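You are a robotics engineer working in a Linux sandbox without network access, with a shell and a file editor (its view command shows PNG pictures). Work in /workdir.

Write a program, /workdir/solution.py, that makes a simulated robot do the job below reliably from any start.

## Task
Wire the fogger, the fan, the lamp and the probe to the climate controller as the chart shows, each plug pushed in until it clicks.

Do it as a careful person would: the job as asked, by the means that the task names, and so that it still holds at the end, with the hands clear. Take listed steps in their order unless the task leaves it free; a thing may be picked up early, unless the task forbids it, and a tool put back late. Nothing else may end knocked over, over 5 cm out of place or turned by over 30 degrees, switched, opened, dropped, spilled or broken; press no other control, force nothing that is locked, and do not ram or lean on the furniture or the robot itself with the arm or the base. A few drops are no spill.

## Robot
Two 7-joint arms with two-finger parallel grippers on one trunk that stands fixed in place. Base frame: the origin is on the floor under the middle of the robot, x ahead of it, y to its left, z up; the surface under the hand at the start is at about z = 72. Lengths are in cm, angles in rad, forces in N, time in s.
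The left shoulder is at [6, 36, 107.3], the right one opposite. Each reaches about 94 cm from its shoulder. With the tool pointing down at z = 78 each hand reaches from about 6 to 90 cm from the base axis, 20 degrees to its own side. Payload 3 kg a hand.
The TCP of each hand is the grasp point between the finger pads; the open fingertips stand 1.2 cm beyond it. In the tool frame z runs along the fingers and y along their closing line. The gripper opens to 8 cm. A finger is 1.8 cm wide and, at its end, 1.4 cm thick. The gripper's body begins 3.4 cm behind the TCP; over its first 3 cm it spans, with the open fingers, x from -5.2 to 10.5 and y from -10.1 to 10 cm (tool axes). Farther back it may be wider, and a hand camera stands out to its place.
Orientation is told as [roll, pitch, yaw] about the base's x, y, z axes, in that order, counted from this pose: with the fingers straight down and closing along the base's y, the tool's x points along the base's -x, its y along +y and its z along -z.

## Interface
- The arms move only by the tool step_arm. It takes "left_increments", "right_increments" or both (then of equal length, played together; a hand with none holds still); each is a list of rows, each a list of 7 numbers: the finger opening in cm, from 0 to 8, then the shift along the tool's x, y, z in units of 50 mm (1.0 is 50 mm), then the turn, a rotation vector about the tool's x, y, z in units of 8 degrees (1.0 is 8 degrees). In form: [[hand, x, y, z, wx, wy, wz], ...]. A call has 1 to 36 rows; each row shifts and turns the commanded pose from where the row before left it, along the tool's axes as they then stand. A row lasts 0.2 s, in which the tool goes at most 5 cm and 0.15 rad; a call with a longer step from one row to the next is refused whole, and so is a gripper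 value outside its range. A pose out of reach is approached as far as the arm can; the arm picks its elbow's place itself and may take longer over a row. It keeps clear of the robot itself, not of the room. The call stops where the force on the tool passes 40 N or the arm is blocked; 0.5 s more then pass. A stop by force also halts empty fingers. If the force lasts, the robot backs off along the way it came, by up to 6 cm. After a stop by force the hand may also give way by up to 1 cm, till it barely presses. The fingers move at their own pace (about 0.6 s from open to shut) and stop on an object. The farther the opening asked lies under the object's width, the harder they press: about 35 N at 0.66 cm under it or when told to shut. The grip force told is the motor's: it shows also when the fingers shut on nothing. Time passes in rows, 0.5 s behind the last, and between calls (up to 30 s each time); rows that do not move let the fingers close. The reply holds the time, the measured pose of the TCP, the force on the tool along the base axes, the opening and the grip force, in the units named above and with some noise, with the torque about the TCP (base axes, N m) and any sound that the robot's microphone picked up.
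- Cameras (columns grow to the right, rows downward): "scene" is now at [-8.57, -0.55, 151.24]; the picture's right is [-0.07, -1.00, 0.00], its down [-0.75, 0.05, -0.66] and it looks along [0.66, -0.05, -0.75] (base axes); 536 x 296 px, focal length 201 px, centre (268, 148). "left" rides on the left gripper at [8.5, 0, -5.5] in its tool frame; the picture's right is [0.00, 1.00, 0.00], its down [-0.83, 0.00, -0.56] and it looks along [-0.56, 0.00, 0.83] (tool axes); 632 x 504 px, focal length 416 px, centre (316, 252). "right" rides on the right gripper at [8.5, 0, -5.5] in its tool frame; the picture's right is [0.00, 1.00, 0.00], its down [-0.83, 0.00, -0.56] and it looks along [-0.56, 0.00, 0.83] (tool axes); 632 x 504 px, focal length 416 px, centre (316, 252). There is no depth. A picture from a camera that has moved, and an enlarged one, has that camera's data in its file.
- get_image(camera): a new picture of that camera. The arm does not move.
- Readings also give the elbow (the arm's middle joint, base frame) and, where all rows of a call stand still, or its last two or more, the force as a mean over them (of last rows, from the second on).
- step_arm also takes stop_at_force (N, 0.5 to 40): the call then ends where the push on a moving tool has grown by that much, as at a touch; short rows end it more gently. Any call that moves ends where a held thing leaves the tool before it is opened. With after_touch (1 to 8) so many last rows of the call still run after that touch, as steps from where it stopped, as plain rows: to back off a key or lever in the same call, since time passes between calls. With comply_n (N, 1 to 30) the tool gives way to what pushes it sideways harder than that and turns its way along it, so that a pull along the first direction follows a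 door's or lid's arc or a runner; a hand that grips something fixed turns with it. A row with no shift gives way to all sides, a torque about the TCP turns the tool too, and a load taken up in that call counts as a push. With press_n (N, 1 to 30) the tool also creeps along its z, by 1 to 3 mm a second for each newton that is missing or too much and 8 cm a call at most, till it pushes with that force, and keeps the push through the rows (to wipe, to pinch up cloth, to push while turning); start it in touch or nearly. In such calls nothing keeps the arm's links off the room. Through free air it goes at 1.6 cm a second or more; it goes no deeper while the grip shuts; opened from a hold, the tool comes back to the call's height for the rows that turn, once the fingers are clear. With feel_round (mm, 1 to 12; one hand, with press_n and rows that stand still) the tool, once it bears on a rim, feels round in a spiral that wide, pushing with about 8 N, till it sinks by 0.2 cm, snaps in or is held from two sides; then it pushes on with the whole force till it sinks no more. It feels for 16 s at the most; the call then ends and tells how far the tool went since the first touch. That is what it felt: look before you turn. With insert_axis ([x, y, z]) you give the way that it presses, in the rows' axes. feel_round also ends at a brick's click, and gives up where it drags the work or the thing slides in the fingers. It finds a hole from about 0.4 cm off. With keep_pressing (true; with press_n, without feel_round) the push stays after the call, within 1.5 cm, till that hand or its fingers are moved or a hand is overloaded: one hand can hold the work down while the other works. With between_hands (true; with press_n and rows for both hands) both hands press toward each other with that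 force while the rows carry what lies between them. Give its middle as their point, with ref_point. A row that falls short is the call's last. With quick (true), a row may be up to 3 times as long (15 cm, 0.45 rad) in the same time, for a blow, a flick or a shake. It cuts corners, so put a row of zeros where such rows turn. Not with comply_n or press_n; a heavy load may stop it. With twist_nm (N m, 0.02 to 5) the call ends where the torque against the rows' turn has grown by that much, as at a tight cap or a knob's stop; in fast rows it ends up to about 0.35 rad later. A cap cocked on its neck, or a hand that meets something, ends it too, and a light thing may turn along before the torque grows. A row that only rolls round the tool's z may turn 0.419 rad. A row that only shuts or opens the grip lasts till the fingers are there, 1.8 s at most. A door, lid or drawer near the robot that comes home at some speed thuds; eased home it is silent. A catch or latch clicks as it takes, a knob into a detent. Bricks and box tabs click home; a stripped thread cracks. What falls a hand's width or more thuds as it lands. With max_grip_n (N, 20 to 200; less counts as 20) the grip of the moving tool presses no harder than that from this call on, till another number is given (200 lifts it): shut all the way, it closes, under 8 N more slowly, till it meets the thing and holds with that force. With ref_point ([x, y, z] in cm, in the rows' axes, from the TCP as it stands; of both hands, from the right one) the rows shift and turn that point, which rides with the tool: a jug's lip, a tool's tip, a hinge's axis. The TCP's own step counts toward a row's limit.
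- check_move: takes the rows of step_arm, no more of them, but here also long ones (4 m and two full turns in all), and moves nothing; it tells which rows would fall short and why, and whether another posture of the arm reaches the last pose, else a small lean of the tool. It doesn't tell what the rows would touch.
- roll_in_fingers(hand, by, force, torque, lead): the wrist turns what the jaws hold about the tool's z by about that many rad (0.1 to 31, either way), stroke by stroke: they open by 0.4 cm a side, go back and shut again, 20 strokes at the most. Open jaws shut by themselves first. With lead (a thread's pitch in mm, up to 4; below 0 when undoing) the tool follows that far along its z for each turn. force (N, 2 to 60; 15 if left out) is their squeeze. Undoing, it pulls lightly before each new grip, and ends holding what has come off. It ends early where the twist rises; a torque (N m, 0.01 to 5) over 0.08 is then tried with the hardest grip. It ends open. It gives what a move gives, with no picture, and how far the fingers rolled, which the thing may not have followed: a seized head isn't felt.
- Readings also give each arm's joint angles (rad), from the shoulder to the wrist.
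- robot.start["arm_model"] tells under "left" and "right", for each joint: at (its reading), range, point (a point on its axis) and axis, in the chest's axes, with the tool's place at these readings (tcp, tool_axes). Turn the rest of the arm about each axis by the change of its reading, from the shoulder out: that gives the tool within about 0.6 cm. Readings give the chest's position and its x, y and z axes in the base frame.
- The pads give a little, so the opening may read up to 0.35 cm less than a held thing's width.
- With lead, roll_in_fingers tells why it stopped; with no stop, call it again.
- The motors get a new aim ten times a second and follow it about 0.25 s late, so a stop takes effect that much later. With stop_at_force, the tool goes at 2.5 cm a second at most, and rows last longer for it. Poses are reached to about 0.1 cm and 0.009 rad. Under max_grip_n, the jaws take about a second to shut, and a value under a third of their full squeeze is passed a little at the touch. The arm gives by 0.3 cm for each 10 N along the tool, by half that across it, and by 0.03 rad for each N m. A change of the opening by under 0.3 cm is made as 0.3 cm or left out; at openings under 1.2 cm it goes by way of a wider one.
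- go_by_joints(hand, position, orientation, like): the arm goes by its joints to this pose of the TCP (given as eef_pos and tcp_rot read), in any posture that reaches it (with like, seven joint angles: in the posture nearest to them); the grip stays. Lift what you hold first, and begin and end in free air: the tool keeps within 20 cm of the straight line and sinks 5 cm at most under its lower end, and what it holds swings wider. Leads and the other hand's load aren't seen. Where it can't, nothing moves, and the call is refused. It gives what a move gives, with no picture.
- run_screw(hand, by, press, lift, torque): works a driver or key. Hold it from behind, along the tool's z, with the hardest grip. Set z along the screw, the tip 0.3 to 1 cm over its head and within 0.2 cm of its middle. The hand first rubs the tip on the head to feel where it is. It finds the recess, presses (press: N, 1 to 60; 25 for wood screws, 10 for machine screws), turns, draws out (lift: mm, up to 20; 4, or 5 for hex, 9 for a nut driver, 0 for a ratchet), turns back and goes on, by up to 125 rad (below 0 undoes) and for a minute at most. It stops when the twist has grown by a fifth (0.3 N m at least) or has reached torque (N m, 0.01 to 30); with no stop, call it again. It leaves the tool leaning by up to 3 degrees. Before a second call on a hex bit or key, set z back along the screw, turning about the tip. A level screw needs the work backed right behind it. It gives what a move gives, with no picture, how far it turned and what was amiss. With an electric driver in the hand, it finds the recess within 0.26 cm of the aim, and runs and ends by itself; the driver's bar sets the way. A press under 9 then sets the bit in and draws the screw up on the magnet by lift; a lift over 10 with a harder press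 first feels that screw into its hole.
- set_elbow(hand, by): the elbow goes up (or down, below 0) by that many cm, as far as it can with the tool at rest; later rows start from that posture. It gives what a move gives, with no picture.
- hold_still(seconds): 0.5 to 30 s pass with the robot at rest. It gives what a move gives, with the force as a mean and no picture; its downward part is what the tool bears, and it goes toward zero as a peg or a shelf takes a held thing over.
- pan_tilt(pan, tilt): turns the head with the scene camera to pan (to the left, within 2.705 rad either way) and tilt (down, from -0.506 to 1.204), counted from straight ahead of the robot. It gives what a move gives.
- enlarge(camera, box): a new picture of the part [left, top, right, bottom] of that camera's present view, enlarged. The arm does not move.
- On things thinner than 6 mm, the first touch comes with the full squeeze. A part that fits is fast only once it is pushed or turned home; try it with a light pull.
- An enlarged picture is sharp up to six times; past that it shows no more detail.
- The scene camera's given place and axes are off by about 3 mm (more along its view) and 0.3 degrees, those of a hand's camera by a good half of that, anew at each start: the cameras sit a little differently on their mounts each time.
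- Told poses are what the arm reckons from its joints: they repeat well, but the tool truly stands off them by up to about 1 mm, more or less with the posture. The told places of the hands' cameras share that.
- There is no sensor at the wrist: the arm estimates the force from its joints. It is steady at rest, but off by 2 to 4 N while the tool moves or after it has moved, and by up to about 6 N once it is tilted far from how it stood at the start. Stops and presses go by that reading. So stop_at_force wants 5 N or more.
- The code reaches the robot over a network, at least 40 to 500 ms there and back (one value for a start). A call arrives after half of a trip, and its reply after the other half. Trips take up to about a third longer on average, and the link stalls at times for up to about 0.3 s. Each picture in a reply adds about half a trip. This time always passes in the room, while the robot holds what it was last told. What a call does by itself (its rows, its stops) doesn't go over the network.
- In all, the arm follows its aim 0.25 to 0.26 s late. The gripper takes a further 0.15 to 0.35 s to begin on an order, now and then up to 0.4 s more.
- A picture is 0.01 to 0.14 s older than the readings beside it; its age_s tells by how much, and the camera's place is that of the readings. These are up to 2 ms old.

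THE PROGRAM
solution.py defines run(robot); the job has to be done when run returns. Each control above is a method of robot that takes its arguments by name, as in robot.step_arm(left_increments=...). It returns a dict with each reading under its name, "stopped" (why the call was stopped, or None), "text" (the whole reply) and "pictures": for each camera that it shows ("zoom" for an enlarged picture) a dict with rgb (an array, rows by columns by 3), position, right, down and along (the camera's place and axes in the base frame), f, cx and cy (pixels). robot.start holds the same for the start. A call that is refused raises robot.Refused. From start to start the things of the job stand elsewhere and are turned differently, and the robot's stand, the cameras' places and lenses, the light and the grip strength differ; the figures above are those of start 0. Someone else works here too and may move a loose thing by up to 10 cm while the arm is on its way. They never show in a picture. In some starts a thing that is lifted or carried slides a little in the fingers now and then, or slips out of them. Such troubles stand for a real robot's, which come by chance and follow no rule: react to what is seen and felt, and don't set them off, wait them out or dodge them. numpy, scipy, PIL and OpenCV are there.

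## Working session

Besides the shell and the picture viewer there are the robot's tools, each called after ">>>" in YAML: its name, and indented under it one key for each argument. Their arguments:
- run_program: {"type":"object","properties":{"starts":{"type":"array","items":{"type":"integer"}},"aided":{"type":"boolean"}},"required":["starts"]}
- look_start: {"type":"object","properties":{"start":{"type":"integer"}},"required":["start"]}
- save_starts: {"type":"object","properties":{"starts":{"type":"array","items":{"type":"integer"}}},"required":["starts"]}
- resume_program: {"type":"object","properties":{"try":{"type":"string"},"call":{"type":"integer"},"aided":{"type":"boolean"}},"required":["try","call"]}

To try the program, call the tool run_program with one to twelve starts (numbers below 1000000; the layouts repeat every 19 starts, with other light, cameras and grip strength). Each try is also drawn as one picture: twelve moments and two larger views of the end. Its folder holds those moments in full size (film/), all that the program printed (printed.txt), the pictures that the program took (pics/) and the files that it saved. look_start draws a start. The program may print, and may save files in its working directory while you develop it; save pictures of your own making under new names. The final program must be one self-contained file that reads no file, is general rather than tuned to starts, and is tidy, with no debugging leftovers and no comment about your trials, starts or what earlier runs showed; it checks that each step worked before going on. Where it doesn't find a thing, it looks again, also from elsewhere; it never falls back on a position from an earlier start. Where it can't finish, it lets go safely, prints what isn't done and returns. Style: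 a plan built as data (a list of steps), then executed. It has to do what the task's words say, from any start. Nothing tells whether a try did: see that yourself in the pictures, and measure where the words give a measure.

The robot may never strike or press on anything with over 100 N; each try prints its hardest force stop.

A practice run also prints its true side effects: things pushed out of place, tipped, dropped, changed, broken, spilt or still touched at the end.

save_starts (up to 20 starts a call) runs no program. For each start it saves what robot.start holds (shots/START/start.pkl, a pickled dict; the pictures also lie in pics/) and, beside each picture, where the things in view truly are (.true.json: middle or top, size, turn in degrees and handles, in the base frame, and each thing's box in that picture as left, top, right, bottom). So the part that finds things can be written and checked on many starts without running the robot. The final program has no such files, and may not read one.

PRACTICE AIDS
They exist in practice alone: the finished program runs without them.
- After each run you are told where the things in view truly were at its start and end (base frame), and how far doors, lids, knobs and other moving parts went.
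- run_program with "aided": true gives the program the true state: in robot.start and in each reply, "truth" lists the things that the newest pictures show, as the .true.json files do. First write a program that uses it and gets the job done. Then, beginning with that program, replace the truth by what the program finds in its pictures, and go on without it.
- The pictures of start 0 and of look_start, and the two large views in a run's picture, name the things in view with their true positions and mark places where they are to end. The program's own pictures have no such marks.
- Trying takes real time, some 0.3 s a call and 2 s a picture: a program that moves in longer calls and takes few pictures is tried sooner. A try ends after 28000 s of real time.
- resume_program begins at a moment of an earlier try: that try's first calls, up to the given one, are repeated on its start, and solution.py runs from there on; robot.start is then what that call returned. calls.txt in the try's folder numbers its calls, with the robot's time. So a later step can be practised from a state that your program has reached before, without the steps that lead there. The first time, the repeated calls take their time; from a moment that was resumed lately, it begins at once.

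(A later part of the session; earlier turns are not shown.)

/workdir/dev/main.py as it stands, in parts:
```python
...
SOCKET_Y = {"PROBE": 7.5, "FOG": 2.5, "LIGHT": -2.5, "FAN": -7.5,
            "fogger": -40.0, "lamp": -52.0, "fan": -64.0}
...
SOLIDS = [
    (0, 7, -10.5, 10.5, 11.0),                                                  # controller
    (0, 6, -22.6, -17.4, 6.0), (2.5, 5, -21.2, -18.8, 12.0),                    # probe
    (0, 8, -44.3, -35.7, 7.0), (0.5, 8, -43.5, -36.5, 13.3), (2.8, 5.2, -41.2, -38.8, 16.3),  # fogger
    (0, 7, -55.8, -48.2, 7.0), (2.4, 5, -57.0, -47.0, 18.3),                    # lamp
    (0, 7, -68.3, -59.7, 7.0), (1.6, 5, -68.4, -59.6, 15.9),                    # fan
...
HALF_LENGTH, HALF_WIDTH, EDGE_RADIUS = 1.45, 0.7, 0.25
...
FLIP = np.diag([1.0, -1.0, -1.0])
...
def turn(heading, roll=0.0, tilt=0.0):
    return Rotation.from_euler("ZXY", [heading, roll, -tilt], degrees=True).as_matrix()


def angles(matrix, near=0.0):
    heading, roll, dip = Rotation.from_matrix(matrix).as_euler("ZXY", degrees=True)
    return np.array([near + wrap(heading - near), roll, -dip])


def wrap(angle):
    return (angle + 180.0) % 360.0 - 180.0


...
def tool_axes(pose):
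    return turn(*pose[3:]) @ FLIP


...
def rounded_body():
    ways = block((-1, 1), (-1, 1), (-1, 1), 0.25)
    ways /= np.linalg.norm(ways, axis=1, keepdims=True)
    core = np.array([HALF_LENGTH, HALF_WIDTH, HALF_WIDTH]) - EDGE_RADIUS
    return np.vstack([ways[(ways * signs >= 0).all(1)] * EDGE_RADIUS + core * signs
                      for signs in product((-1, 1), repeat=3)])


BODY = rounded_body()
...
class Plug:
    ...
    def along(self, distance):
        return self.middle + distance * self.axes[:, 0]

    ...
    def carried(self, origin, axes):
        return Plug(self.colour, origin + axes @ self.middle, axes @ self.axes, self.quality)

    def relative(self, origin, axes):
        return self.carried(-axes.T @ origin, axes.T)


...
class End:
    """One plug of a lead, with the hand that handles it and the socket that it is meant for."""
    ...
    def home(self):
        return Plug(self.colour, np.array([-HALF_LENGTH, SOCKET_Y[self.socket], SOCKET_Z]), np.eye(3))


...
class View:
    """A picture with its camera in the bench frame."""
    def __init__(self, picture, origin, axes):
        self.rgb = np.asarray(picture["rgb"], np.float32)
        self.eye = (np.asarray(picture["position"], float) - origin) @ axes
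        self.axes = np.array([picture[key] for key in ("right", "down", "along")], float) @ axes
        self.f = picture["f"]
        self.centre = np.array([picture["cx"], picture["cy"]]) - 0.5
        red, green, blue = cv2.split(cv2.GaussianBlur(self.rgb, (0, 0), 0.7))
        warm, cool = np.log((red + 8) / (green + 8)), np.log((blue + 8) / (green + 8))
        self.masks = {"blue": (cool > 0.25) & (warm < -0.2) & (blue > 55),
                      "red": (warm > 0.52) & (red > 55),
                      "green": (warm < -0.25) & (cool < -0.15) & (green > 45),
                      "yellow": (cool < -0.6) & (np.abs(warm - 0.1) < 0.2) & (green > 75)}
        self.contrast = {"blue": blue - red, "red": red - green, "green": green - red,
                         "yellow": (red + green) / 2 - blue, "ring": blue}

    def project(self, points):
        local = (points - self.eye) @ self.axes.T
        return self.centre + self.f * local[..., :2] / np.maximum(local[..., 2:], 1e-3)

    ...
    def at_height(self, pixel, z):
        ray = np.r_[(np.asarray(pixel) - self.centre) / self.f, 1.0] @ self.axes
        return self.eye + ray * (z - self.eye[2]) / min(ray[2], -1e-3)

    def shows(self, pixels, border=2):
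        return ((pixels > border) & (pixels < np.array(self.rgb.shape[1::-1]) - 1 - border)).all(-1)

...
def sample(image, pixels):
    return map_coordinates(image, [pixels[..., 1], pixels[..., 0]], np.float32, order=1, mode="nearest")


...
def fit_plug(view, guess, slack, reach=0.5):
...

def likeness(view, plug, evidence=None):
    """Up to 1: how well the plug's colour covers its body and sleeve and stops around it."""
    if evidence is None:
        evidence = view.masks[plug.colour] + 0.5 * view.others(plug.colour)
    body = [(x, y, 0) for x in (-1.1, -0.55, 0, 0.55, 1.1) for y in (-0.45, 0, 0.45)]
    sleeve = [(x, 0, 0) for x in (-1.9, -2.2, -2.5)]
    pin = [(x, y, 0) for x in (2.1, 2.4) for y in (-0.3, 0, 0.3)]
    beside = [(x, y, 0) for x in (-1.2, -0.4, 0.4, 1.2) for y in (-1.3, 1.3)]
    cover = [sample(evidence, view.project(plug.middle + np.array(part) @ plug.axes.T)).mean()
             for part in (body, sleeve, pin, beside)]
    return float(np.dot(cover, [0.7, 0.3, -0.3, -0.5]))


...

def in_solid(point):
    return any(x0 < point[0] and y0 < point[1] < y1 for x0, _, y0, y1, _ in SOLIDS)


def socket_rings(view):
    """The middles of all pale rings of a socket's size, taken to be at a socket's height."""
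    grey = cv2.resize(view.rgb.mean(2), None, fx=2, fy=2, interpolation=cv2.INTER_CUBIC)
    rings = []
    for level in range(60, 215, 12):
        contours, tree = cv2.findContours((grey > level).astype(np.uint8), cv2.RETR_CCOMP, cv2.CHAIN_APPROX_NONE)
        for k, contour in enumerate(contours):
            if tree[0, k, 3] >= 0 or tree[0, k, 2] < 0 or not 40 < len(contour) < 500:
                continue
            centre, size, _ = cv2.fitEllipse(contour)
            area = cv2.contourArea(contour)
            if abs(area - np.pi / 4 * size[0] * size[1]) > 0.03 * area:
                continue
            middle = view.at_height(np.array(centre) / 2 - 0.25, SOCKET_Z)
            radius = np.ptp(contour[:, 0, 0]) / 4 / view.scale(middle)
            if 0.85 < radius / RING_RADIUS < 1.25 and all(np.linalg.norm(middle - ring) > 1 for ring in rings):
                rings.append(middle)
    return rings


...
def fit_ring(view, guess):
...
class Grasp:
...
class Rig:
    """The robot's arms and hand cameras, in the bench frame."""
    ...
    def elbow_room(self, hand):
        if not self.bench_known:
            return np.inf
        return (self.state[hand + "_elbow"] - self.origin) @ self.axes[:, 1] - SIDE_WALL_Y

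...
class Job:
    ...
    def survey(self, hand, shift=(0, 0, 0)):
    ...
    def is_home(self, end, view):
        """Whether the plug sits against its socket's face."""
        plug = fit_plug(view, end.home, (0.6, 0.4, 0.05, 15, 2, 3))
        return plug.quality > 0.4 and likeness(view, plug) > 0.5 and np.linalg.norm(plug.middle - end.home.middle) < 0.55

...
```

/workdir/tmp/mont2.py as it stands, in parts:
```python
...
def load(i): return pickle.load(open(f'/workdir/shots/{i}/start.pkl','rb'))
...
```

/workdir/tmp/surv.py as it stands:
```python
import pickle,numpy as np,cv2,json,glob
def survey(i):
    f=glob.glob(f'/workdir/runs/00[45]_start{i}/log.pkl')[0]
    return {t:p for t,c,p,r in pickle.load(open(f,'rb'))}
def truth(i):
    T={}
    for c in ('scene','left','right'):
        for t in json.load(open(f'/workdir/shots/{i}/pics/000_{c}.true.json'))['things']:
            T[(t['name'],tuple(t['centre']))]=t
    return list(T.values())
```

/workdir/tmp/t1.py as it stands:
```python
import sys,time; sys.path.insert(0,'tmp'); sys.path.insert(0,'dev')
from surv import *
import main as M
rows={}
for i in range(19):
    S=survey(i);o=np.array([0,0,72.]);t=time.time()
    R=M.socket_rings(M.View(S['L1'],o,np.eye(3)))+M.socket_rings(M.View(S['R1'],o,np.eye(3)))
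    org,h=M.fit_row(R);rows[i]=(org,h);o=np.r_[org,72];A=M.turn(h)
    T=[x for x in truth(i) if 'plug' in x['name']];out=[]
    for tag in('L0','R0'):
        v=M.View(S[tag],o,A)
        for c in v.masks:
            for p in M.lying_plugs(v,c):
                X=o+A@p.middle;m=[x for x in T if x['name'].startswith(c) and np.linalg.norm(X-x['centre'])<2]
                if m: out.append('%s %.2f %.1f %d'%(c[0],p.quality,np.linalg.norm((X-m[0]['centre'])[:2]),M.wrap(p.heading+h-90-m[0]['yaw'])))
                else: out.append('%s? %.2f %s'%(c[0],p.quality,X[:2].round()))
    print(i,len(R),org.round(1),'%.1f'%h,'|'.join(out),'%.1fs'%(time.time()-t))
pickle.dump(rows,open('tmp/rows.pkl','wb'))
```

View /workdir/tmp/a.png

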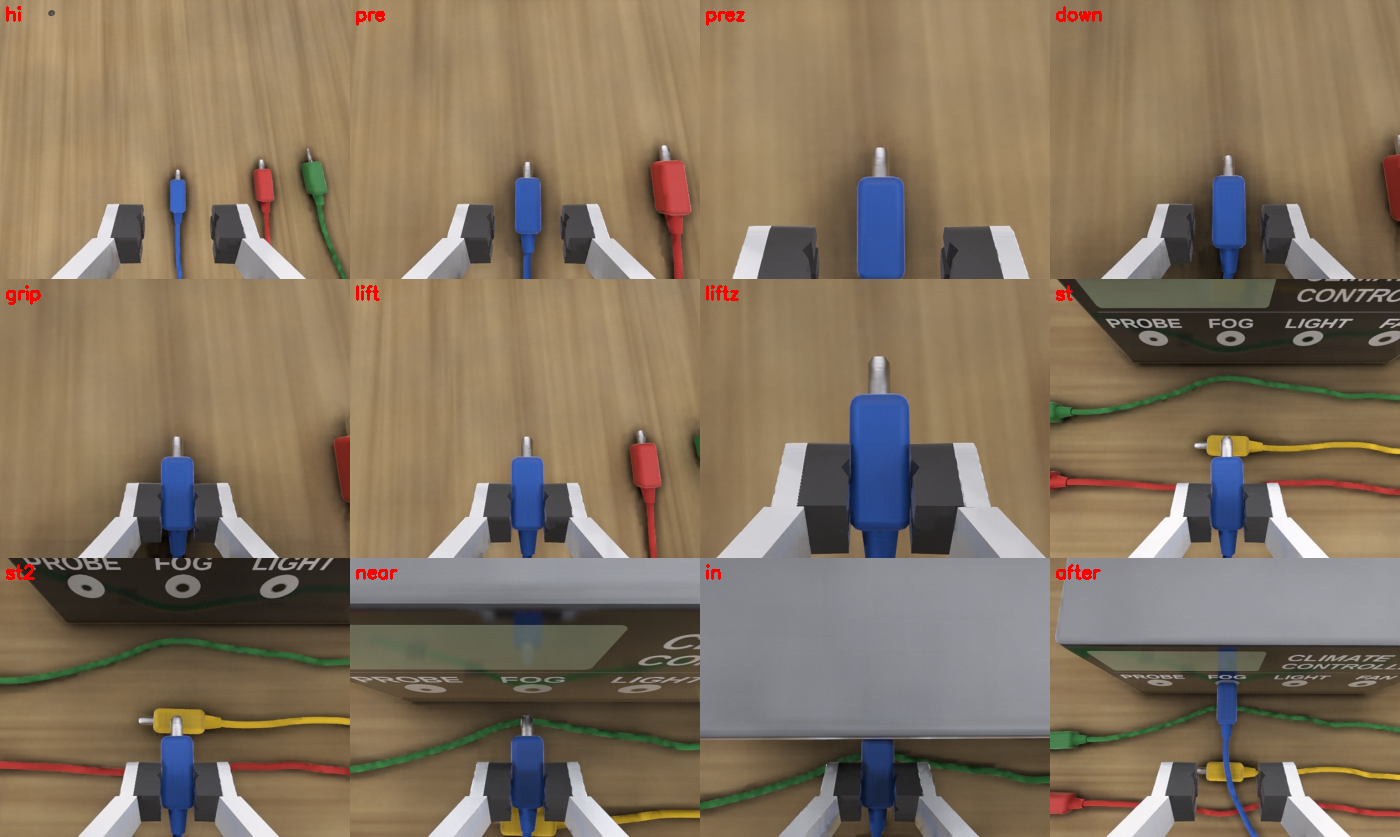

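```bash
cd /workdir; cat > tmp/t2.py <<'EOF'
import sys,pickle,numpy as np,cv2; sys.path.insert(0,'dev'); sys.path.insert(0,'tmp')
import main as M
np.set_printoptions(precision=2,suppress=True)
L={t:(p,r) for t,c,p,r in pickle.load(open('runs/006_start17/log.pkl','rb'))}
rows=pickle.load(open('tmp/rows.pkl','rb')); org,h=rows[17]; print(org,h)
o=np.r_[org,72]; A=M.turn(h)
def draw(v,plug,name):
    im=cv2.resize(v.rgb.astype(np.uint8),None,fx=2,fy=2,interpolation=cv2.INTER_CUBIC)
    px=(v.project(plug.middle+M.BODY@plug.axes.T)+0.5)*2-0.5
    hull=cv2.convexHull((px*16).astype(np.int32))
    cv2.polylines(im,[hull],True,(255,255,0),1,cv2.LINE_AA,4)
    for d in (M.SLEEVE_END,-M.HALF_LENGTH,0,M.HALF_LENGTH,M.HALF_LENGTH+1):
        q=(v.project(plug.along(d))+0.5)*2-0.5
        cv2.circle(im,tuple(q.round().astype(int)),2,(255,0,255),-1)
    c=((v.project(plug.middle))*2).astype(int)
    return im[max(0,c[1]-330):c[1]+330,max(0,c[0]-200):c[0]+200]
ims=[]
g=M.Plug('blue',(np.array([51,34.1,72.7])-o)@A,M.turn(86-h))
for t in ('hi','pre','prez','down'):
    v=M.View(L[t][0],o,A)
    p=M.fit_plug(v,g,(1,1,0.01,0.1,0.1,30))
    print(t,o+A@p.middle,M.angles(p.axes)+[h,0,0],p.quality,M.likeness(v,p))
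    ims.append(draw(v,p,t))
from scipy.spatial.transform import Rotation
def tool(r):
    return (np.array(r['left_eef_pos'])-o)@A, A.T@Rotation.from_euler('xyz',r['left_tcp_rot']).as_matrix()@M.turn(180)@M.FLIP
held=p.relative(*tool(L['down'][1]))
print('held',held.middle)
for t in ('grip','lift','liftz','st','st2','near'):
    v=M.View(L[t][0],o,A); T=tool(L[t][1])
    p=M.fit_plug(v,held.carried(*T),(0.6,0.3,0.4,0.5,10,6))
    print(t,o+A@p.middle,M.angles(p.axes)+[h,0,0],p.quality,'rel',p.relative(*T).middle,'tip',o+A@p.tip)
    if t in('liftz','st2'): ims.append(draw(v,p,t))
for t in ('st','st2','near'):
    v=M.View(L[t][0],o,A)
    for s in ('FOG','PROBE','LIGHT'):
        m,q=M.fit_ring(v,np.array([0,M.SOCKET_Y[s],4.0])); print(t,s,m,o+A@m,q)
v=M.View(L['after'][0],o,A); e=M.End('blue','left','FOG')
p=M.fit_plug(v,e.home,(0.6,0.4,0.05,15,2,3)); print(p.middle,e.home.middle,p.quality,M.likeness(v,p)); ims.append(draw(v,p,'after'))
H=max(i.shape[0] for i in ims)
cv2.imwrite('tmp/a.png',np.hstack([np.pad(i,((0,H-i.shape[0]),(0,0),(0,0))) for i in ims[2:]])[...,::-1])
EOF
python3 tmp/t2.py
```

```text
[68.68 18.21] 0.017911201788464472
hi [51.26 34.24 72.7 ] [86.44 -0.   -0.  ] 0.9772727272727273 1.0
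pre [51.27 34.26 72.7 ] [86.3 -0.  -0. ] 0.9431818181818182 1.0
prez [51.26 34.26 72.7 ] [86.22 -0.   -0.  ] 0.9545454545454546 1.0
down [51.24 34.26 72.7 ] [86.09 -0.   -0.  ] 0.9438202247191011 1.0
held [0.13 0.19 1.44]
grip [51.19 34.24 72.7 ] [86.23  0.02  8.97] 0.9659090909090909 rel [0.07 0.15 1.33] tip [51.35 36.66 73.08]
lift [51.13 34.21 78.61] [85.8   0.06  7.42] 0.8522727272727273 rel [-0.    0.16  1.3 ] tip [51.31 36.64 78.93]
liftz [51.13 34.22 78.8 ] [85.46  0.08 -3.31] 0.5842696629213483 rel [0.14 0.16 1.16] tip [51.33 36.65 78.66]
st [59.43 20.76 79.23] [ 1.18  0.01 -3.29] 0.797752808988764 rel [ 0.13 -0.01  1.16] tip [61.87 20.81 79.09]
st2 [59.41 20.78 76.22] [ 1.51  0.03 -3.5 ] 0.7865168539325843 rel [0.12 0.04 1.13] tip [61.86 20.85 76.07]
near [64.88 20.73 76.2 ] [ 2.13  0.09 -5.18] 0.8235294117647058 rel [0.2  0.05 1.11] tip [67.32 20.82 75.98]
st FOG [-0.3   2.29  4.5 ] [68.39 20.5  76.5 ] 1.0
st PROBE [-0.22  7.23  4.39] [68.46 25.43 76.39] 1.0
st LIGHT [-0.35 -2.56  4.58] [68.33 15.65 76.58] 1.0
st2 FOG [-0.28  2.29  4.39] [68.4  20.5  76.39] 1.0
st2 PROBE [-0.21  7.24  4.31] [68.47 25.45 76.31] 1.0
st2 LIGHT [-0.33 -2.58  4.45] [68.35 15.62 76.45] 1.0
near FOG [-0.15  2.3   4.34] [68.53 20.51 76.34] 1.0
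near PROBE [-0.12  7.3   4.24] [68.56 25.5  76.24] 1.0
near LIGHT [-0.18 -2.6   4.4 ] [68.51 15.61 76.4 ] 1.0
[-1.63  2.32  4.01] [-1.45  2.5   4.  ] 1.0 0.7875
```

View /workdir/tmp/a.png

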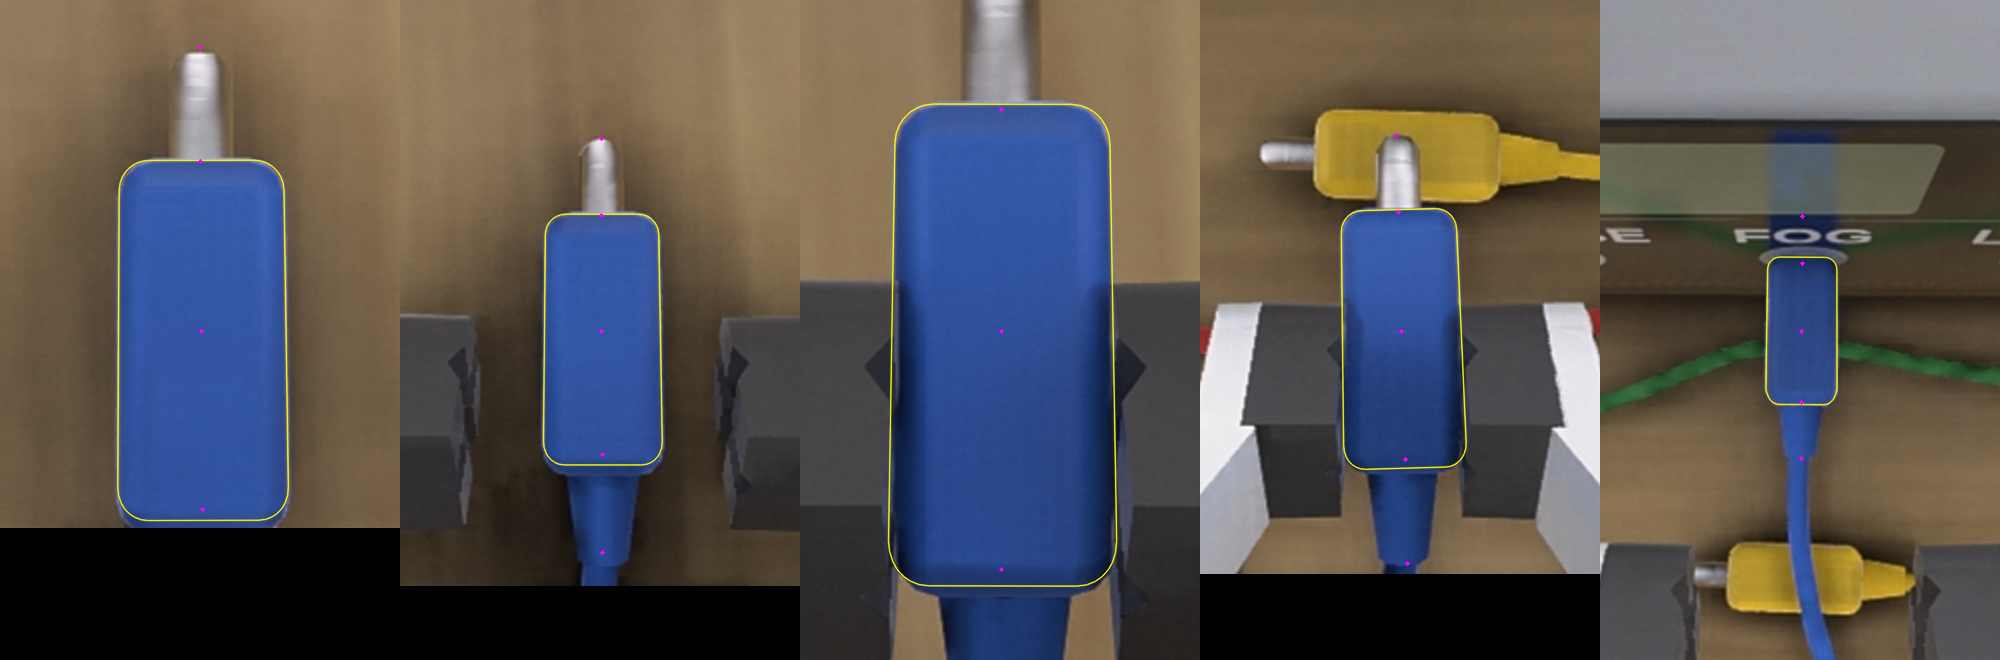

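```bash
cd /workdir; cat > tmp/t3.py <<'EOF'
exec(open('tmp/t2.py').read().split("ims=[]")[0])
from scipy.spatial.transform import Rotation
def tool(r):
    return (np.array(r['left_eef_pos'])-o)@A, A.T@Rotation.from_euler('xyz',r['left_tcp_rot']).as_matrix()@M.turn(180)@M.FLIP
g=M.Plug('blue',(np.array([51.2,34.2,72.7])-o)@A,M.turn(86-h))
for hl in (1.47,1.5,1.53):
  for er in (0.2,0.25,0.3,0.35):
    M.HALF_LENGTH=hl;M.EDGE_RADIUS=er;M.BODY=M.rounded_body()
    out=[]
    for t in ('pre','prez','down'):
        v=M.View(L[t][0],o,A)
        p=M.fit_plug(v,g,(1,1,0.5,0.1,0.1,30)); out.append('%s z%.2f q%.2f'%(t,p.middle[2],p.quality))
    held=p.relative(*tool(L['down'][1]))
    for t in ('lift','liftz','st2'):
        v=M.View(L[t][0],o,A); T=tool(L[t][1])
        p=M.fit_plug(v,held.carried(*T),(0.6,0.3,0.4,0.5,10,6))
        out.append('%s dz%.2f tilt%.1f q%.2f'%(t,p.middle[2]-T[0][2],M.angles(p.axes)[2],p.quality))
    print(hl,er,' | '.join(out))
EOF
python3 tmp/t3.py; python3 - <<'EOF'
import pickle,cv2,numpy as np
L={t:(p,r) for t,c,p,r in pickle.load(open('/workdir/runs/006_start17/log.pkl','rb'))}
cv2.imwrite('/workdir/tmp/a.png',np.hstack([L['liftz'][0]['rgb'],cv2.resize(L['st2'][0]['rgb'][150:402,160:476],None,fx=2,fy=2)[:L['liftz'][0]['rgb'].shape[0]]] if L['liftz'][0]['rgb'].shape[0]==504 else [L['liftz'][0]['rgb']])[...,::-1]); print(L['liftz'][0]['rgb'].shape,{k:v for k,v in L['liftz'][0].items() if k!='rgb'})
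EOF
```

```text
[68.68 18.21] 0.017911201788464472
1.47 0.2 pre z0.85 q0.98 | prez z0.74 q0.95 | down z0.81 q0.96 | lift dz-1.01 tilt8.3 q0.90 | liftz dz-0.81 tilt-2.5 q0.57 | st2 dz-0.83 tilt-2.1 q0.79
1.47 0.25 pre z0.92 q1.00 | prez z0.83 q1.00 | down z0.87 q1.00 | lift dz-0.86 tilt-0.2 q0.82 | liftz dz-0.75 tilt-3.1 q0.64 | st2 dz-0.75 tilt-2.2 q0.79
1.47 0.3 pre z1.03 q1.00 | prez z0.91 q1.00 | down z0.97 q1.00 | lift dz-0.79 tilt5.3 q0.83 | liftz dz-0.66 tilt-3.4 q0.63 | st2 dz-0.65 tilt-2.6 q0.81
1.47 0.35 pre z1.12 q1.00 | prez z0.98 q0.97 | down z1.05 q1.00 | lift dz-0.72 tilt0.4 q0.80 | liftz dz-0.57 tilt-3.1 q0.59 | st2 dz-0.56 tilt-2.9 q0.80
1.5 0.2 pre z0.76 q0.93 | prez z0.75 q0.95 | down z0.73 q0.92 | lift dz-1.09 tilt6.4 q0.90 | liftz dz-1.01 tilt4.9 q0.63 | st2 dz-1.00 tilt4.1 q0.81
1.5 0.25 pre z0.82 q1.00 | prez z0.79 q1.00 | down z0.79 q1.00 | lift dz-0.98 tilt6.6 q0.93 | liftz dz-0.89 tilt3.6 q0.58 | st2 dz-0.88 tilt2.5 q0.82
1.5 0.3 pre z0.91 q1.00 | prez z0.86 q1.00 | down z0.87 q1.00 | lift dz-0.82 tilt2.3 q0.87 | liftz dz-0.77 tilt0.5 q0.64 | st2 dz-0.76 tilt1.6 q0.82
1.5 0.35 pre z1.04 q1.00 | prez z0.96 q1.00 | down z0.98 q1.00 | lift dz-0.71 tilt0.4 q0.83 | liftz dz-0.66 tilt-0.3 q0.62 | st2 dz-0.65 tilt0.4 q0.83
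1.53 0.2 pre z0.75 q0.88 | prez z0.76 q0.95 | down z0.72 q0.88 | lift dz-1.19 tilt4.5 q0.90 | liftz dz-1.13 tilt4.0 q0.61 | st2 dz-1.10 tilt3.0 q0.81
1.53 0.25 pre z0.80 q0.91 | prez z0.80 q0.98 | down z0.76 q0.92 | lift dz-1.07 tilt3.2 q0.90 | liftz dz-1.04 tilt2.9 q0.65 | st2 dz-1.01 tilt1.8 q0.84
1.53 0.3 pre z0.86 q0.94 | prez z0.85 q1.00 | down z0.83 q0.94 | lift dz-0.94 tilt1.8 q0.88 | liftz dz-0.89 tilt1.6 q0.61 | st2 dz-0.85 tilt5.9 q0.82
1.53 0.35 pre z0.96 q0.98 | prez z0.91 q1.00 | down z0.91 q0.98 | lift dz-0.79 tilt4.5 q0.90 | liftz dz-0.77 tilt-0.1 q0.65 | st2 dz-0.76 tilt5.4 q0.83
(504, 632, 3) {'position': array([51.14, 35.46, 89.49]), 'right': array([ 0.997 , -0.0771, -0.0016]), 'down': array([-0.076 , -0.9794, -0.1874]), 'along': array([ 0.0129,  0.187 , -0.9823]), 'f': 777.1, 'cx': 316.0, 'cy': 78.4, 'age_s': 0.037}
```

```bash
cd /workdir; sed -i 's/^HALF_LENGTH, HALF_WIDTH, EDGE_RADIUS = .*/HALF_LENGTH, HALF_WIDTH, EDGE_RADIUS = 1.5, 0.7, 0.26/; s/^SLEEVE_END, SLEEVE_RADIUS = .*/SLEEVE_END, SLEEVE_RADIUS = -2.65, 0.42/; s/^PIN_LENGTH = .*/PIN_LENGTH = {"blue": 0.92, "red": 0.92, "yellow": 0.92, "green": 1.32}/; s/^SOCKET_Z, RING_RADIUS = .*/SOCKET_Z, RING_RADIUS = 4.0, 0.91/' dev/main.py
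python3 - <<'EOF'
import sys; sys.path.insert(0,'/workdir/tmp')
from surv import *
ims=[survey(11)['L0']['rgb'],survey(14)['L0']['rgb'],survey(0)['L0']['rgb'],survey(7)['R0']['rgb']]
cv2.imwrite('/workdir/tmp/a.png',cv2.resize(np.vstack([np.hstack(ims[:2]),np.hstack(ims[2:])]),None,fx=1.4,fy=1.4,interpolation=cv2.INTER_CUBIC)[...,::-1])
EOF
```

```text
(no output)
```

View /workdir/tmp/a.png

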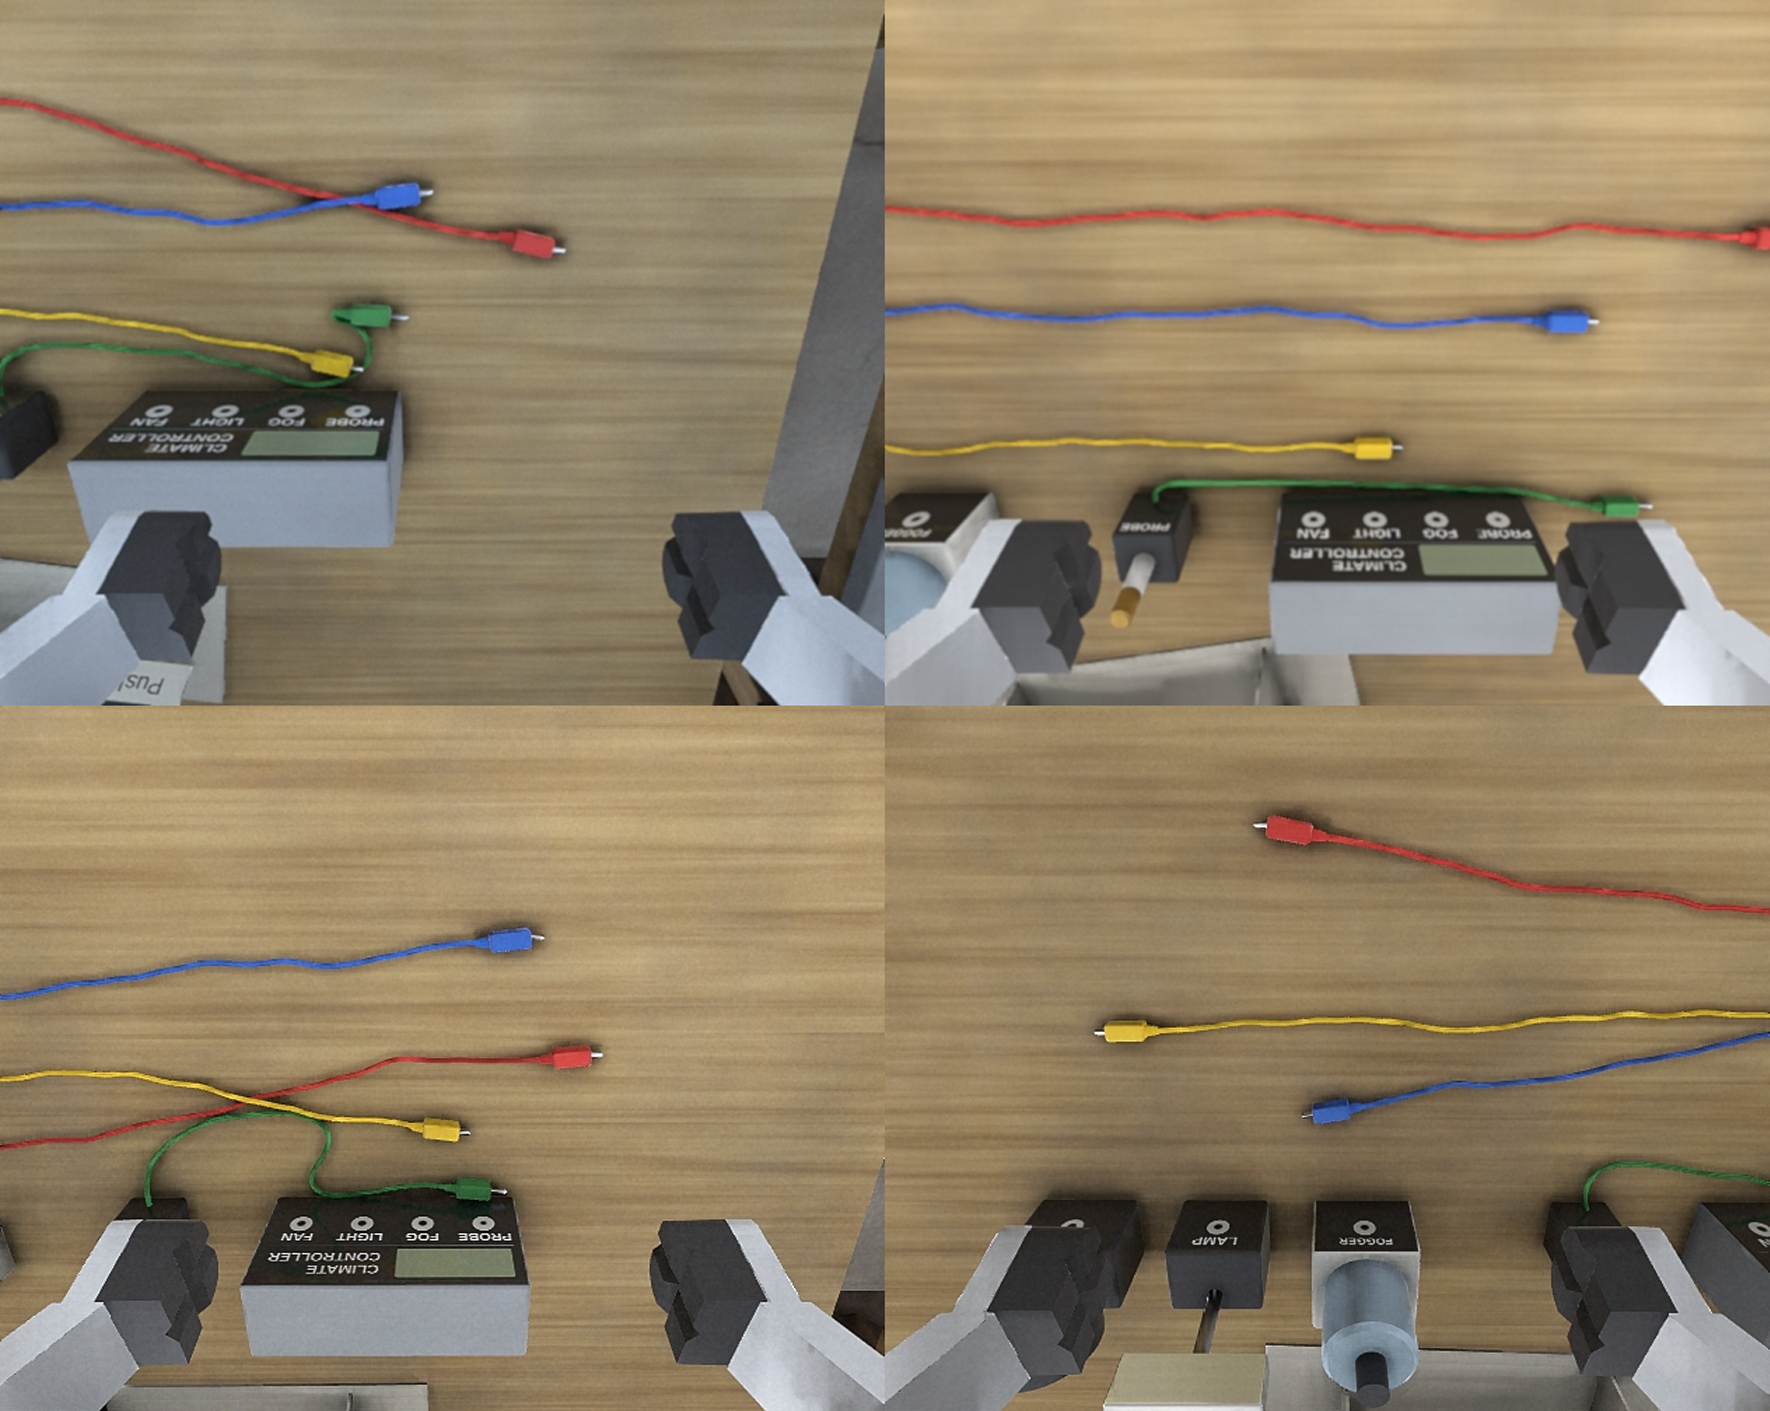

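```bash
cd /workdir; python3 - <<'EOF'
s=open('dev/main.py').read()
a=s.index('def likeness('); b=s.index('def in_solid(')
new='''def likeness(view, colour, middles, axes):
    """Up to 1: how well the colour covers a plug's body and sleeve and stops around it, and a pin shows."""
    paint = (view.masks[colour] + 0.5 * view.others(colour)).astype(np.float32)
    parts = [(0.6, paint, product((-1.15, -0.6, 0, 0.6, 1.15), (-0.45, 0, 0.45))),
             (0.2, paint, product((-1.9, -2.2, -2.5), (0,))),
             (0.2, view.metal, product((1.85, 2.0, 2.15), (0,))),
             (-0.3, paint, product((2.1, 2.4), (-0.3, 0, 0.3))),
             (-0.5, paint, product((-1.2, -0.4, 0.4, 1.2), (-1.3, 1.3)))]
    score, shown = 0.0, True
    for weight, evidence, spots in parts:
        pixels = view.project(middles[..., None, :] + np.array(list(spots)) @ np.swapaxes(axes, -1, -2)[..., :2, :])
        score, shown = score + weight * sample(evidence, pixels).mean(-1), shown & view.shows(pixels).all(-1)
    return score * shown


def lying_plugs(view, colour):
    """The plugs of one colour that lie on the table in this view."""
    mask, others = view.masks[colour], view.others(colour)
    scale = view.scale(view.at_height(view.centre, HALF_WIDTH))
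    disc = cv2.getStructuringElement(cv2.MORPH_ELLIPSE, (int(0.8 * scale) | 1,) * 2)
    whole = mask | (cv2.morphologyEx(mask.astype(np.uint8), cv2.MORPH_CLOSE, disc).astype(bool)
                    & cv2.dilate(others.astype(np.uint8), np.ones((3, 3), np.uint8)).astype(bool))
    cores = cv2.distanceTransform(whole.astype(np.uint8), cv2.DIST_L2, 5) > 0.42 * scale
    count, labels = cv2.connectedComponents(cores.astype(np.uint8))
    turns = np.array([turn(heading) for heading in range(0, 360, 12)])
    plugs = []
    for label in range(1, count):
        pixels = np.argwhere(labels == label)[:, ::-1]
        pixels = pixels[np.random.default_rng(0).permutation(len(pixels))[:150]]
        middles = np.array([view.at_height(pixel, HALF_WIDTH) for pixel in pixels])
        scores = likeness(view, colour, middles[:, None], turns)
        spot, way = np.unravel_index(scores.argmax(), scores.shape)
        if scores.max() < 0.3 or not on_worktop(middles[spot]):
            continue
        plug = fit_plug(view, Plug(colour, middles[spot], turns[way]), (1, 1, 0.01, 0.1, 0.1, 30))
        plug.quality *= likeness(view, colour, plug.middle, plug.axes)
        if plug.quality > 0.3:
            plugs.append(plug)
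    plugs.sort(key=lambda plug: -plug.quality)
    return [plug for k, plug in enumerate(plugs)
            if all(np.linalg.norm(plug.middle - better.middle) > 2.5 for better in plugs[:k])]


def on_worktop(point):
    x, y, _ = point
    return -42 < x < 8 and -95 < y < 48 and not any(x0 < x and y0 < y < y1 for x0, _, y0, y1, _ in SOLIDS)


'''
s=s[:a]+new+s[s.index('def socket_rings('):]
s=s.replace('''        self.contrast = {"blue"''','''        self.metal = np.clip((cool - np.median(cool)) / 0.2, 0, 1) * ~np.any(list(self.masks.values()), axis=0)
        self.contrast = {"blue"''')
s=s.replace('''plug.quality > 0.4 and likeness(view, plug) > 0.5 and np.linalg.norm(plug.middle - end.home.middle) < 0.55''','''(plug.quality > 0.4 and likeness(view, plug.colour, plug.middle, plug.axes) > 0.35
                and np.linalg.norm(plug.middle - end.home.middle) < 0.55)''')
open('dev/main.py','w').write(s)
EOF
python3 tmp/t1.py
```

```text
0 7 [73.7 22.9] -0.1 b 0.94 0.3 0|r 0.94 0.3 0|g 1.00 0.5 0|y 1.00 0.2 0|b 1.00 0.1 0|r 1.00 0.2 0|y 0.92 0.1 2 0.4s
1 7 [63.7 23.1] 0.1 b 0.97 0.1 0|r 0.97 0.2 0|g 0.99 0.2 0|y 0.93 0.2 0|b 0.96 0.3 0|r 0.99 0.3 1|y 1.00 0.3 0 0.4s
2 7 [68.5 18. ] -0.3 b 1.00 0.2 0|r 1.00 0.3 0|g 1.00 0.1 0|y 0.91 0.0 0|b 1.00 0.3 0|r 1.00 0.4 0|y 0.96 0.2 0 0.4s
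3 7 [68.5 23.3] 0.2 b 1.00 0.3 0|r 1.00 0.2 0|g 0.97 0.1 0|y 1.00 0.3 0|b 1.00 0.2 0|r 0.83 0.1 -1|y 0.99 0.1 0 0.4s
4 6 [68.2  8.4] 0.0 b 0.99 0.4 0|r 0.96 0.4 0|g 0.94 0.2 0|y 0.91 0.3 1|b 0.97 0.1 0|r 1.00 0.2 0|y 0.94 0.2 0 0.4s
5 7 [68.8 27.9] -0.3 b 1.00 0.2 0|r? 0.97 [41. 52.]|g 0.98 0.5 -1|y 1.00 0.2 0|b 1.00 0.3 0|r? 1.00 [ 54. -17.]|y 1.00 0.3 0 0.3s
6 7 [63.2 22.9] 0.2 b 1.00 0.3 0|r 0.96 0.3 0|g 0.97 0.5 0|y 0.98 0.3 0|b 1.00 0.2 0|r? 1.00 [ 44. -34.]|y 0.98 0.2 -1 0.3s
7 7 [73.2 13.1] 0.7 b 0.93 0.1 2|r 0.99 0.3 0|g 1.00 0.4 0|y 0.97 0.1 0|b 1.00 0.4 1|r 1.00 0.3 0|y 0.95 0.3 2 0.4s
8 7 [63.4 13.1] -0.0 b 1.00 0.1 0|r 0.96 0.1 0|g 1.00 0.4 0|y 0.89 0.1 0|b 1.00 0.2 0|r 0.98 0.1 1|y 0.92 0.1 0 0.5s
9 7 [63.6 27.9] -0.5 b 0.94 0.3 -2|r 0.93 0.5 1|g 0.74 0.6 4|y 0.94 0.3 0|b 1.00 0.3 0|y 1.00 0.3 0 0.6s
10 7 [63.9 12.6] -0.5 b 0.99 0.4 0|r 1.00 0.3 1|g 0.98 0.5 0|y 0.92 0.4 0|b 1.00 0.1 -1|r 1.00 0.0 0|y 0.95 0.1 0 0.5s
11 7 [63.4 13. ] 0.1 b 0.94 0.1 1|r 0.98 0.2 -1|g 0.84 0.4 6|y 0.93 0.2 0|b 1.00 0.2 0|r 0.99 0.2 0|y 0.96 0.2 0 0.3s
12 7 [63.5 13. ] -0.1 b 1.00 0.1 0|r 1.00 0.1 0|g 0.97 0.3 0|y 0.98 0.2 0|r 1.00 0.2 1|y 0.93 0.1 0 0.4s
13 7 [63.3 18. ] 0.1 b? 1.00 [41. 30.]|r? 0.94 [47. 34.]|g 1.00 0.4 0|y 0.93 0.2 0|b 0.66 0.2 0|y 0.99 0.2 1 0.4s
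14 7 [73.6 33.3] -0.3 b 1.00 0.5 0|g 0.95 0.3 -1|y 1.00 0.3 0|b 0.94 0.2 0|r? 0.93 [ 49. -12.]|y 1.00 0.2 0 0.3s
15 7 [63.7 23.3] 0.3 b 0.94 0.3 0|r 0.96 0.3 0|g 0.91 0.2 -1|y 0.91 0.3 1|b? 1.00 [ 55. -27.]|r? 1.00 [ 47. -35.]|y 0.94 0.6 3 0.4s
16 7 [69.1 27.8] -0.5 b 0.88 0.3 0|r 0.97 0.3 0|g 1.00 0.4 0|y 1.00 0.4 0|b 0.96 0.1 0|r 0.93 0.1 0|y 0.99 0.1 1 0.4s
17 7 [68.7 18.2] 0.0 b 1.00 0.4 0|r 0.97 0.4 -1|g 1.00 0.2 0|y 0.97 0.3 0|b 0.98 0.2 0|r 0.99 0.2 0|y 0.98 0.2 0 0.4s
18 7 [68.6 12.8] -0.3 b 1.00 0.3 0|r 0.94 0.2 0|g 1.00 0.5 0|y 0.88 0.3 0|b 0.81 0.3 1|r 0.98 0.2 1|y 0.82 0.2 2 0.3s
```

```bash
cd /workdir; cat > dev/wrap.py <<'EOF'


# ---- development tracing
import time as _time, traceback as _tb
_out = open("trace.txt", "w", buffering=1)
_S = {"n": 0, "depth": 0, "truth": [], "t": 0.0, "t0": _time.time(), "job": None, "fmax": 0}
def _f(x):
    if isinstance(x, Plug):
        return f"Plug({x.colour} {_f(x.middle)} {_f(angles(x.axes))} q{x.quality:.2f})"
    if isinstance(x, End): return f"{x.colour}/{x.hand}"
    if isinstance(x, Grasp): return f"Grasp({_f(x.pose)} open {x.opening} straight {x.straight} cost {x.cost:.1f})"
    if isinstance(x, np.ndarray): return "[" + " ".join(f"{v:.2f}".rstrip("0").rstrip(".") for v in x.ravel()[:9]) + "]"
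    if isinstance(x, float): return f"{x:.2f}"
    if isinstance(x, (list, tuple)): return "(" + ", ".join(_f(v) for v in x[:8]) + ")"
    if isinstance(x, (View, Table)): return type(x).__name__
    if callable(x): return getattr(x, "__name__", "fn")
    return str(x)
def _log(*a): print(f"{_S['n']:4d} {_S['t']:6.1f} " + "  " * _S["depth"] + " ".join(str(v) for v in a), file=_out)
def _true(colour, near):
    rig = _S["job"].rig
    best = None
    for t in _S["truth"]:
        if t["name"] == colour + " plug":
            m = (np.array(t["centre"]) - rig.origin) @ rig.axes
            if best is None or np.linalg.norm(m - near) < np.linalg.norm(best[0] - near): best = (m, t)
    return "" if best is None else f"TRUE-est {_f(best[0] - near)} yaw {wrap(best[1]['yaw'] + 90)} tilt {best[1]['tilt']}"
_call = Rig.call
def _traced_call(self, name, **kw):
    _S["n"] += 1
    r = _call(self, name, **kw)
    if "truth" in r and r.get("pictures"): _S["truth"] = r["truth"]
    _S["t"] = r.get("t", _S["t"])
    if "left_eef_pos" in r:
        h = kw.get("hand") or ("left" if "left_increments" in kw else "right")
        heard = [l for l in r["text"].splitlines() if l.startswith("heard")]
        went = [l[l.index("went since"):] for l in r["text"].splitlines() if "went since" in l]
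        opts = {k: v for k, v in kw.items() if not k.endswith("increments") and k != "insert_axis"}
        _log("  .", name[:4], h[0], len(kw.get(h + "_increments", [])), opts or "", _f(self.pose(h)), "F", r[h + "_force"], "w", r[h + "_gripper_width"],
             "j", _f(np.round(r[h + "_joint angles"], 1)), f"el {self.elbow_room(h):.0f}", (r["stopped"] or "")[:110], *went[:1], *heard)
    elif name == "check_move" and "every row is in reach" not in r["text"]:
        _log("  . check:", r["text"][:160].replace("\n", " | "))
    elif name in ("get_image", "enlarge"):
        _log("  .", name, kw)
    return r
Rig.call = _traced_call
def _trace(owner, name, after=None):
    fn = getattr(owner, name) if owner else globals()[name]
    def g(*a, **k):
        _log(name, *[_f(v) for v in (a[1:] if owner else a)])
        _S["depth"] += 1
        try:
            r = fn(*a, **k)
            if r is not None: _log("->", _f(r))
            if after: after(r, *a)
            return r
        except Setback as e:
            _log("!!", e); raise
        finally:
            _S["depth"] -= 1
    g.__name__ = name
    setattr(owner, name, g) if owner else globals().__setitem__(name, g)
def _held(r, job, hand, *a):
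    pose = job.rig.pose(hand); p = job.held[hand].carried(pose[:3], tool_axes(pose))
    _log("held", _f(p), "rel", _f(job.held[hand].carried(np.zeros(3), turn(0, 0, 45) @ FLIP)), _true(p.colour, p.middle))
def _surv(r, job, *a):
    for p in job.table.plugs: _log(_f(p), _true(p.colour, p.middle))
def _bench(r, job): _log("bench", _f(job.rig.origin), _f(angles(job.rig.axes)))
_after = {"measure_held": _held, "survey": _surv, "find_bench": _bench}
for _n, _v in list(vars(Job).items()):
    if callable(_v) and not _n.startswith("_") and _n not in ("plan", "lookout", "on_table", "tether", "plugging_pose", "attempt", "travel", "fit_to_plug_in", "in_the_way", "locate"):
        _trace(Job, _n, _after.get(_n))
_trace(None, "fit_ring")
_init = Job.__init__
def _init2(self, robot): _S["job"] = self; _init(self, robot)
Job.__init__ = _init2
_run = run
def run(robot):
    try:
        _run(robot)
    except Exception:
        _tb.print_exc(); _log(_tb.format_exc())
    print(f"sim {_S['t']:.0f} s, real {_time.time() - _S['t0']:.0f} s, {_S['n']} calls")
EOF
cat > dev/build.sh <<'EOF'
#!/bin/sh
cd /workdir && cat dev/main.py dev/wrap.py > solution.py && python3 -m py_compile solution.py && echo built
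EOF
chmod +x dev/build.sh; dev/build.sh
```

```text
built
```

>>> run_program:
  starts: [17]
  aided: true

```text
start 17: the program ran to its end; ended at 3514 s after 2362 calls; force stops 0; side effects: none; picture: runs/010_start17/film.png
truly, at the start (base frame, cm): blue lead middle [49.3, 5.7, 72.2]; blue plug middle [51.0, 34.1, 72.7], turned -4.0 degrees; blue plug middle [47.4, -22.7, 72.7], turned 176.0 degrees; yellow lead middle [60.9, -11.3, 72.2]; yellow plug middle [61.8, 20.6, 72.7], turned -2.0 degrees; yellow plug middle [60.0, -43.3, 72.7], turned 178.0 degrees; red lead middle [58.0, -0.9, 72.2]; red plug middle [59.3, 34.5, 72.7], turned -2.0 degrees; red plug middle [56.6, -36.4, 72.7], turned 178.0 degrees; green lead middle [65.8, 13.7, 72.3]; green plug middle [64.3, 35.1, 72.7], turned 3.0 degrees; wiring chart middle [96.6, -8.2, 90.3], turned -93.0 degrees
truly, at the end (base frame, cm): blue lead middle [58.1, -2.5, 73.5]; blue plug middle [66.9, 20.5, 76.0], turned -88.0 degrees; blue plug middle [66.9, -22.0, 76.1], turned -89.0 degrees; yellow lead middle [57.4, -8.0, 73.4]; yellow plug middle [66.8, 15.5, 75.9], turned -89.0 degrees; yellow plug middle [66.9, -33.9, 76.0], turned -93.0 degrees; red lead middle [55.2, -12.3, 72.8]; red plug middle [66.9, 10.5, 75.9], turned -89.0 degrees; red plug middle [51.2, -46.2, 72.7], turned -171.0 degrees; green lead middle [60.2, 11.3, 74.0]; green plug middle [67.2, 25.5, 76.0], turned -90.0 degrees; wiring chart middle [96.6, -8.2, 90.3], turned -93.0 degrees
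ll short of its pose
Trying again: the yellow plug for the LIGHT socket is not to be seen
Trying again: the yellow plug for the LIGHT socket is not to be seen
Trying again: the left arm fell short of its pose
Trying again: the left arm fell short of its pose
Trying again: the yellow plug for the LIGHT socket is not to be seen
Trying again: the yellow plug for the LIGHT socket is not to be seen
Trying again: the yellow plug for the LIGHT socket is not to be seen
Trying again: the left arm fell short of its pose
Trying again: the left arm fell short of its pose
Trying again: the left arm fell short of its pose
Trying again: the left arm fell short of its pose
Trying again: the left arm fell short of its pose
Trying again: the left arm fell short of its pose
Trying again: the left arm fell short of its pose
Trying again: the left arm fell short of its pose
Trying again: the left arm fell short of its pose
Trying again: the left arm fell short of its pose
Trying again: the fan socket is out of reach
Trying again: the fan socket is out of reach
Trying again: the fan socket is out of reach
Trying again: the fan socket is out of reach
Trying again: the fan socket is out of reach
Trying again: the fan socket is out of reach
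Trying again: the fan socket is out of reach
Trying again: the fan socket is out of reach
Trying again: the fan socket is out of reach
Trying again: the fan socket is out of reach
Trying again: the yellow plug for the LIGHT socket is not to be seen
Trying again: the yellow plug for the LIGHT socket is no longer where it was
Trying again: the left arm fell short of its pose
Trying again: the yellow plug for the LIGHT socket is not to be seen
Trying again: the yellow plug for the LIGHT socket is not to be seen
Trying again: the yellow plug for the LIGHT socket is not to be seen
Trying again: the yellow plug for the LIGHT socket is not to be seen
Trying again: the yellow plug for the LIGHT socket is not to be seen
Trying again: the left arm fell short of its pose
Trying again: the left arm fell short of its pose
Trying again: the right arm fell short of its pose
Trying again: the right arm fell short of its pose
Giving up: there is no clear way for the right hand
Not done: the blue plug for the fogger socket is not plugged in.
Not done: the red plug for the FAN socket is not plugged in.
Not done: the red plug for the fan socket is not plugged in.
Not done: the yellow plug for the LIGHT socket is not plugged in.
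sim 3512 s, real 4617 s, 2362 calls
```

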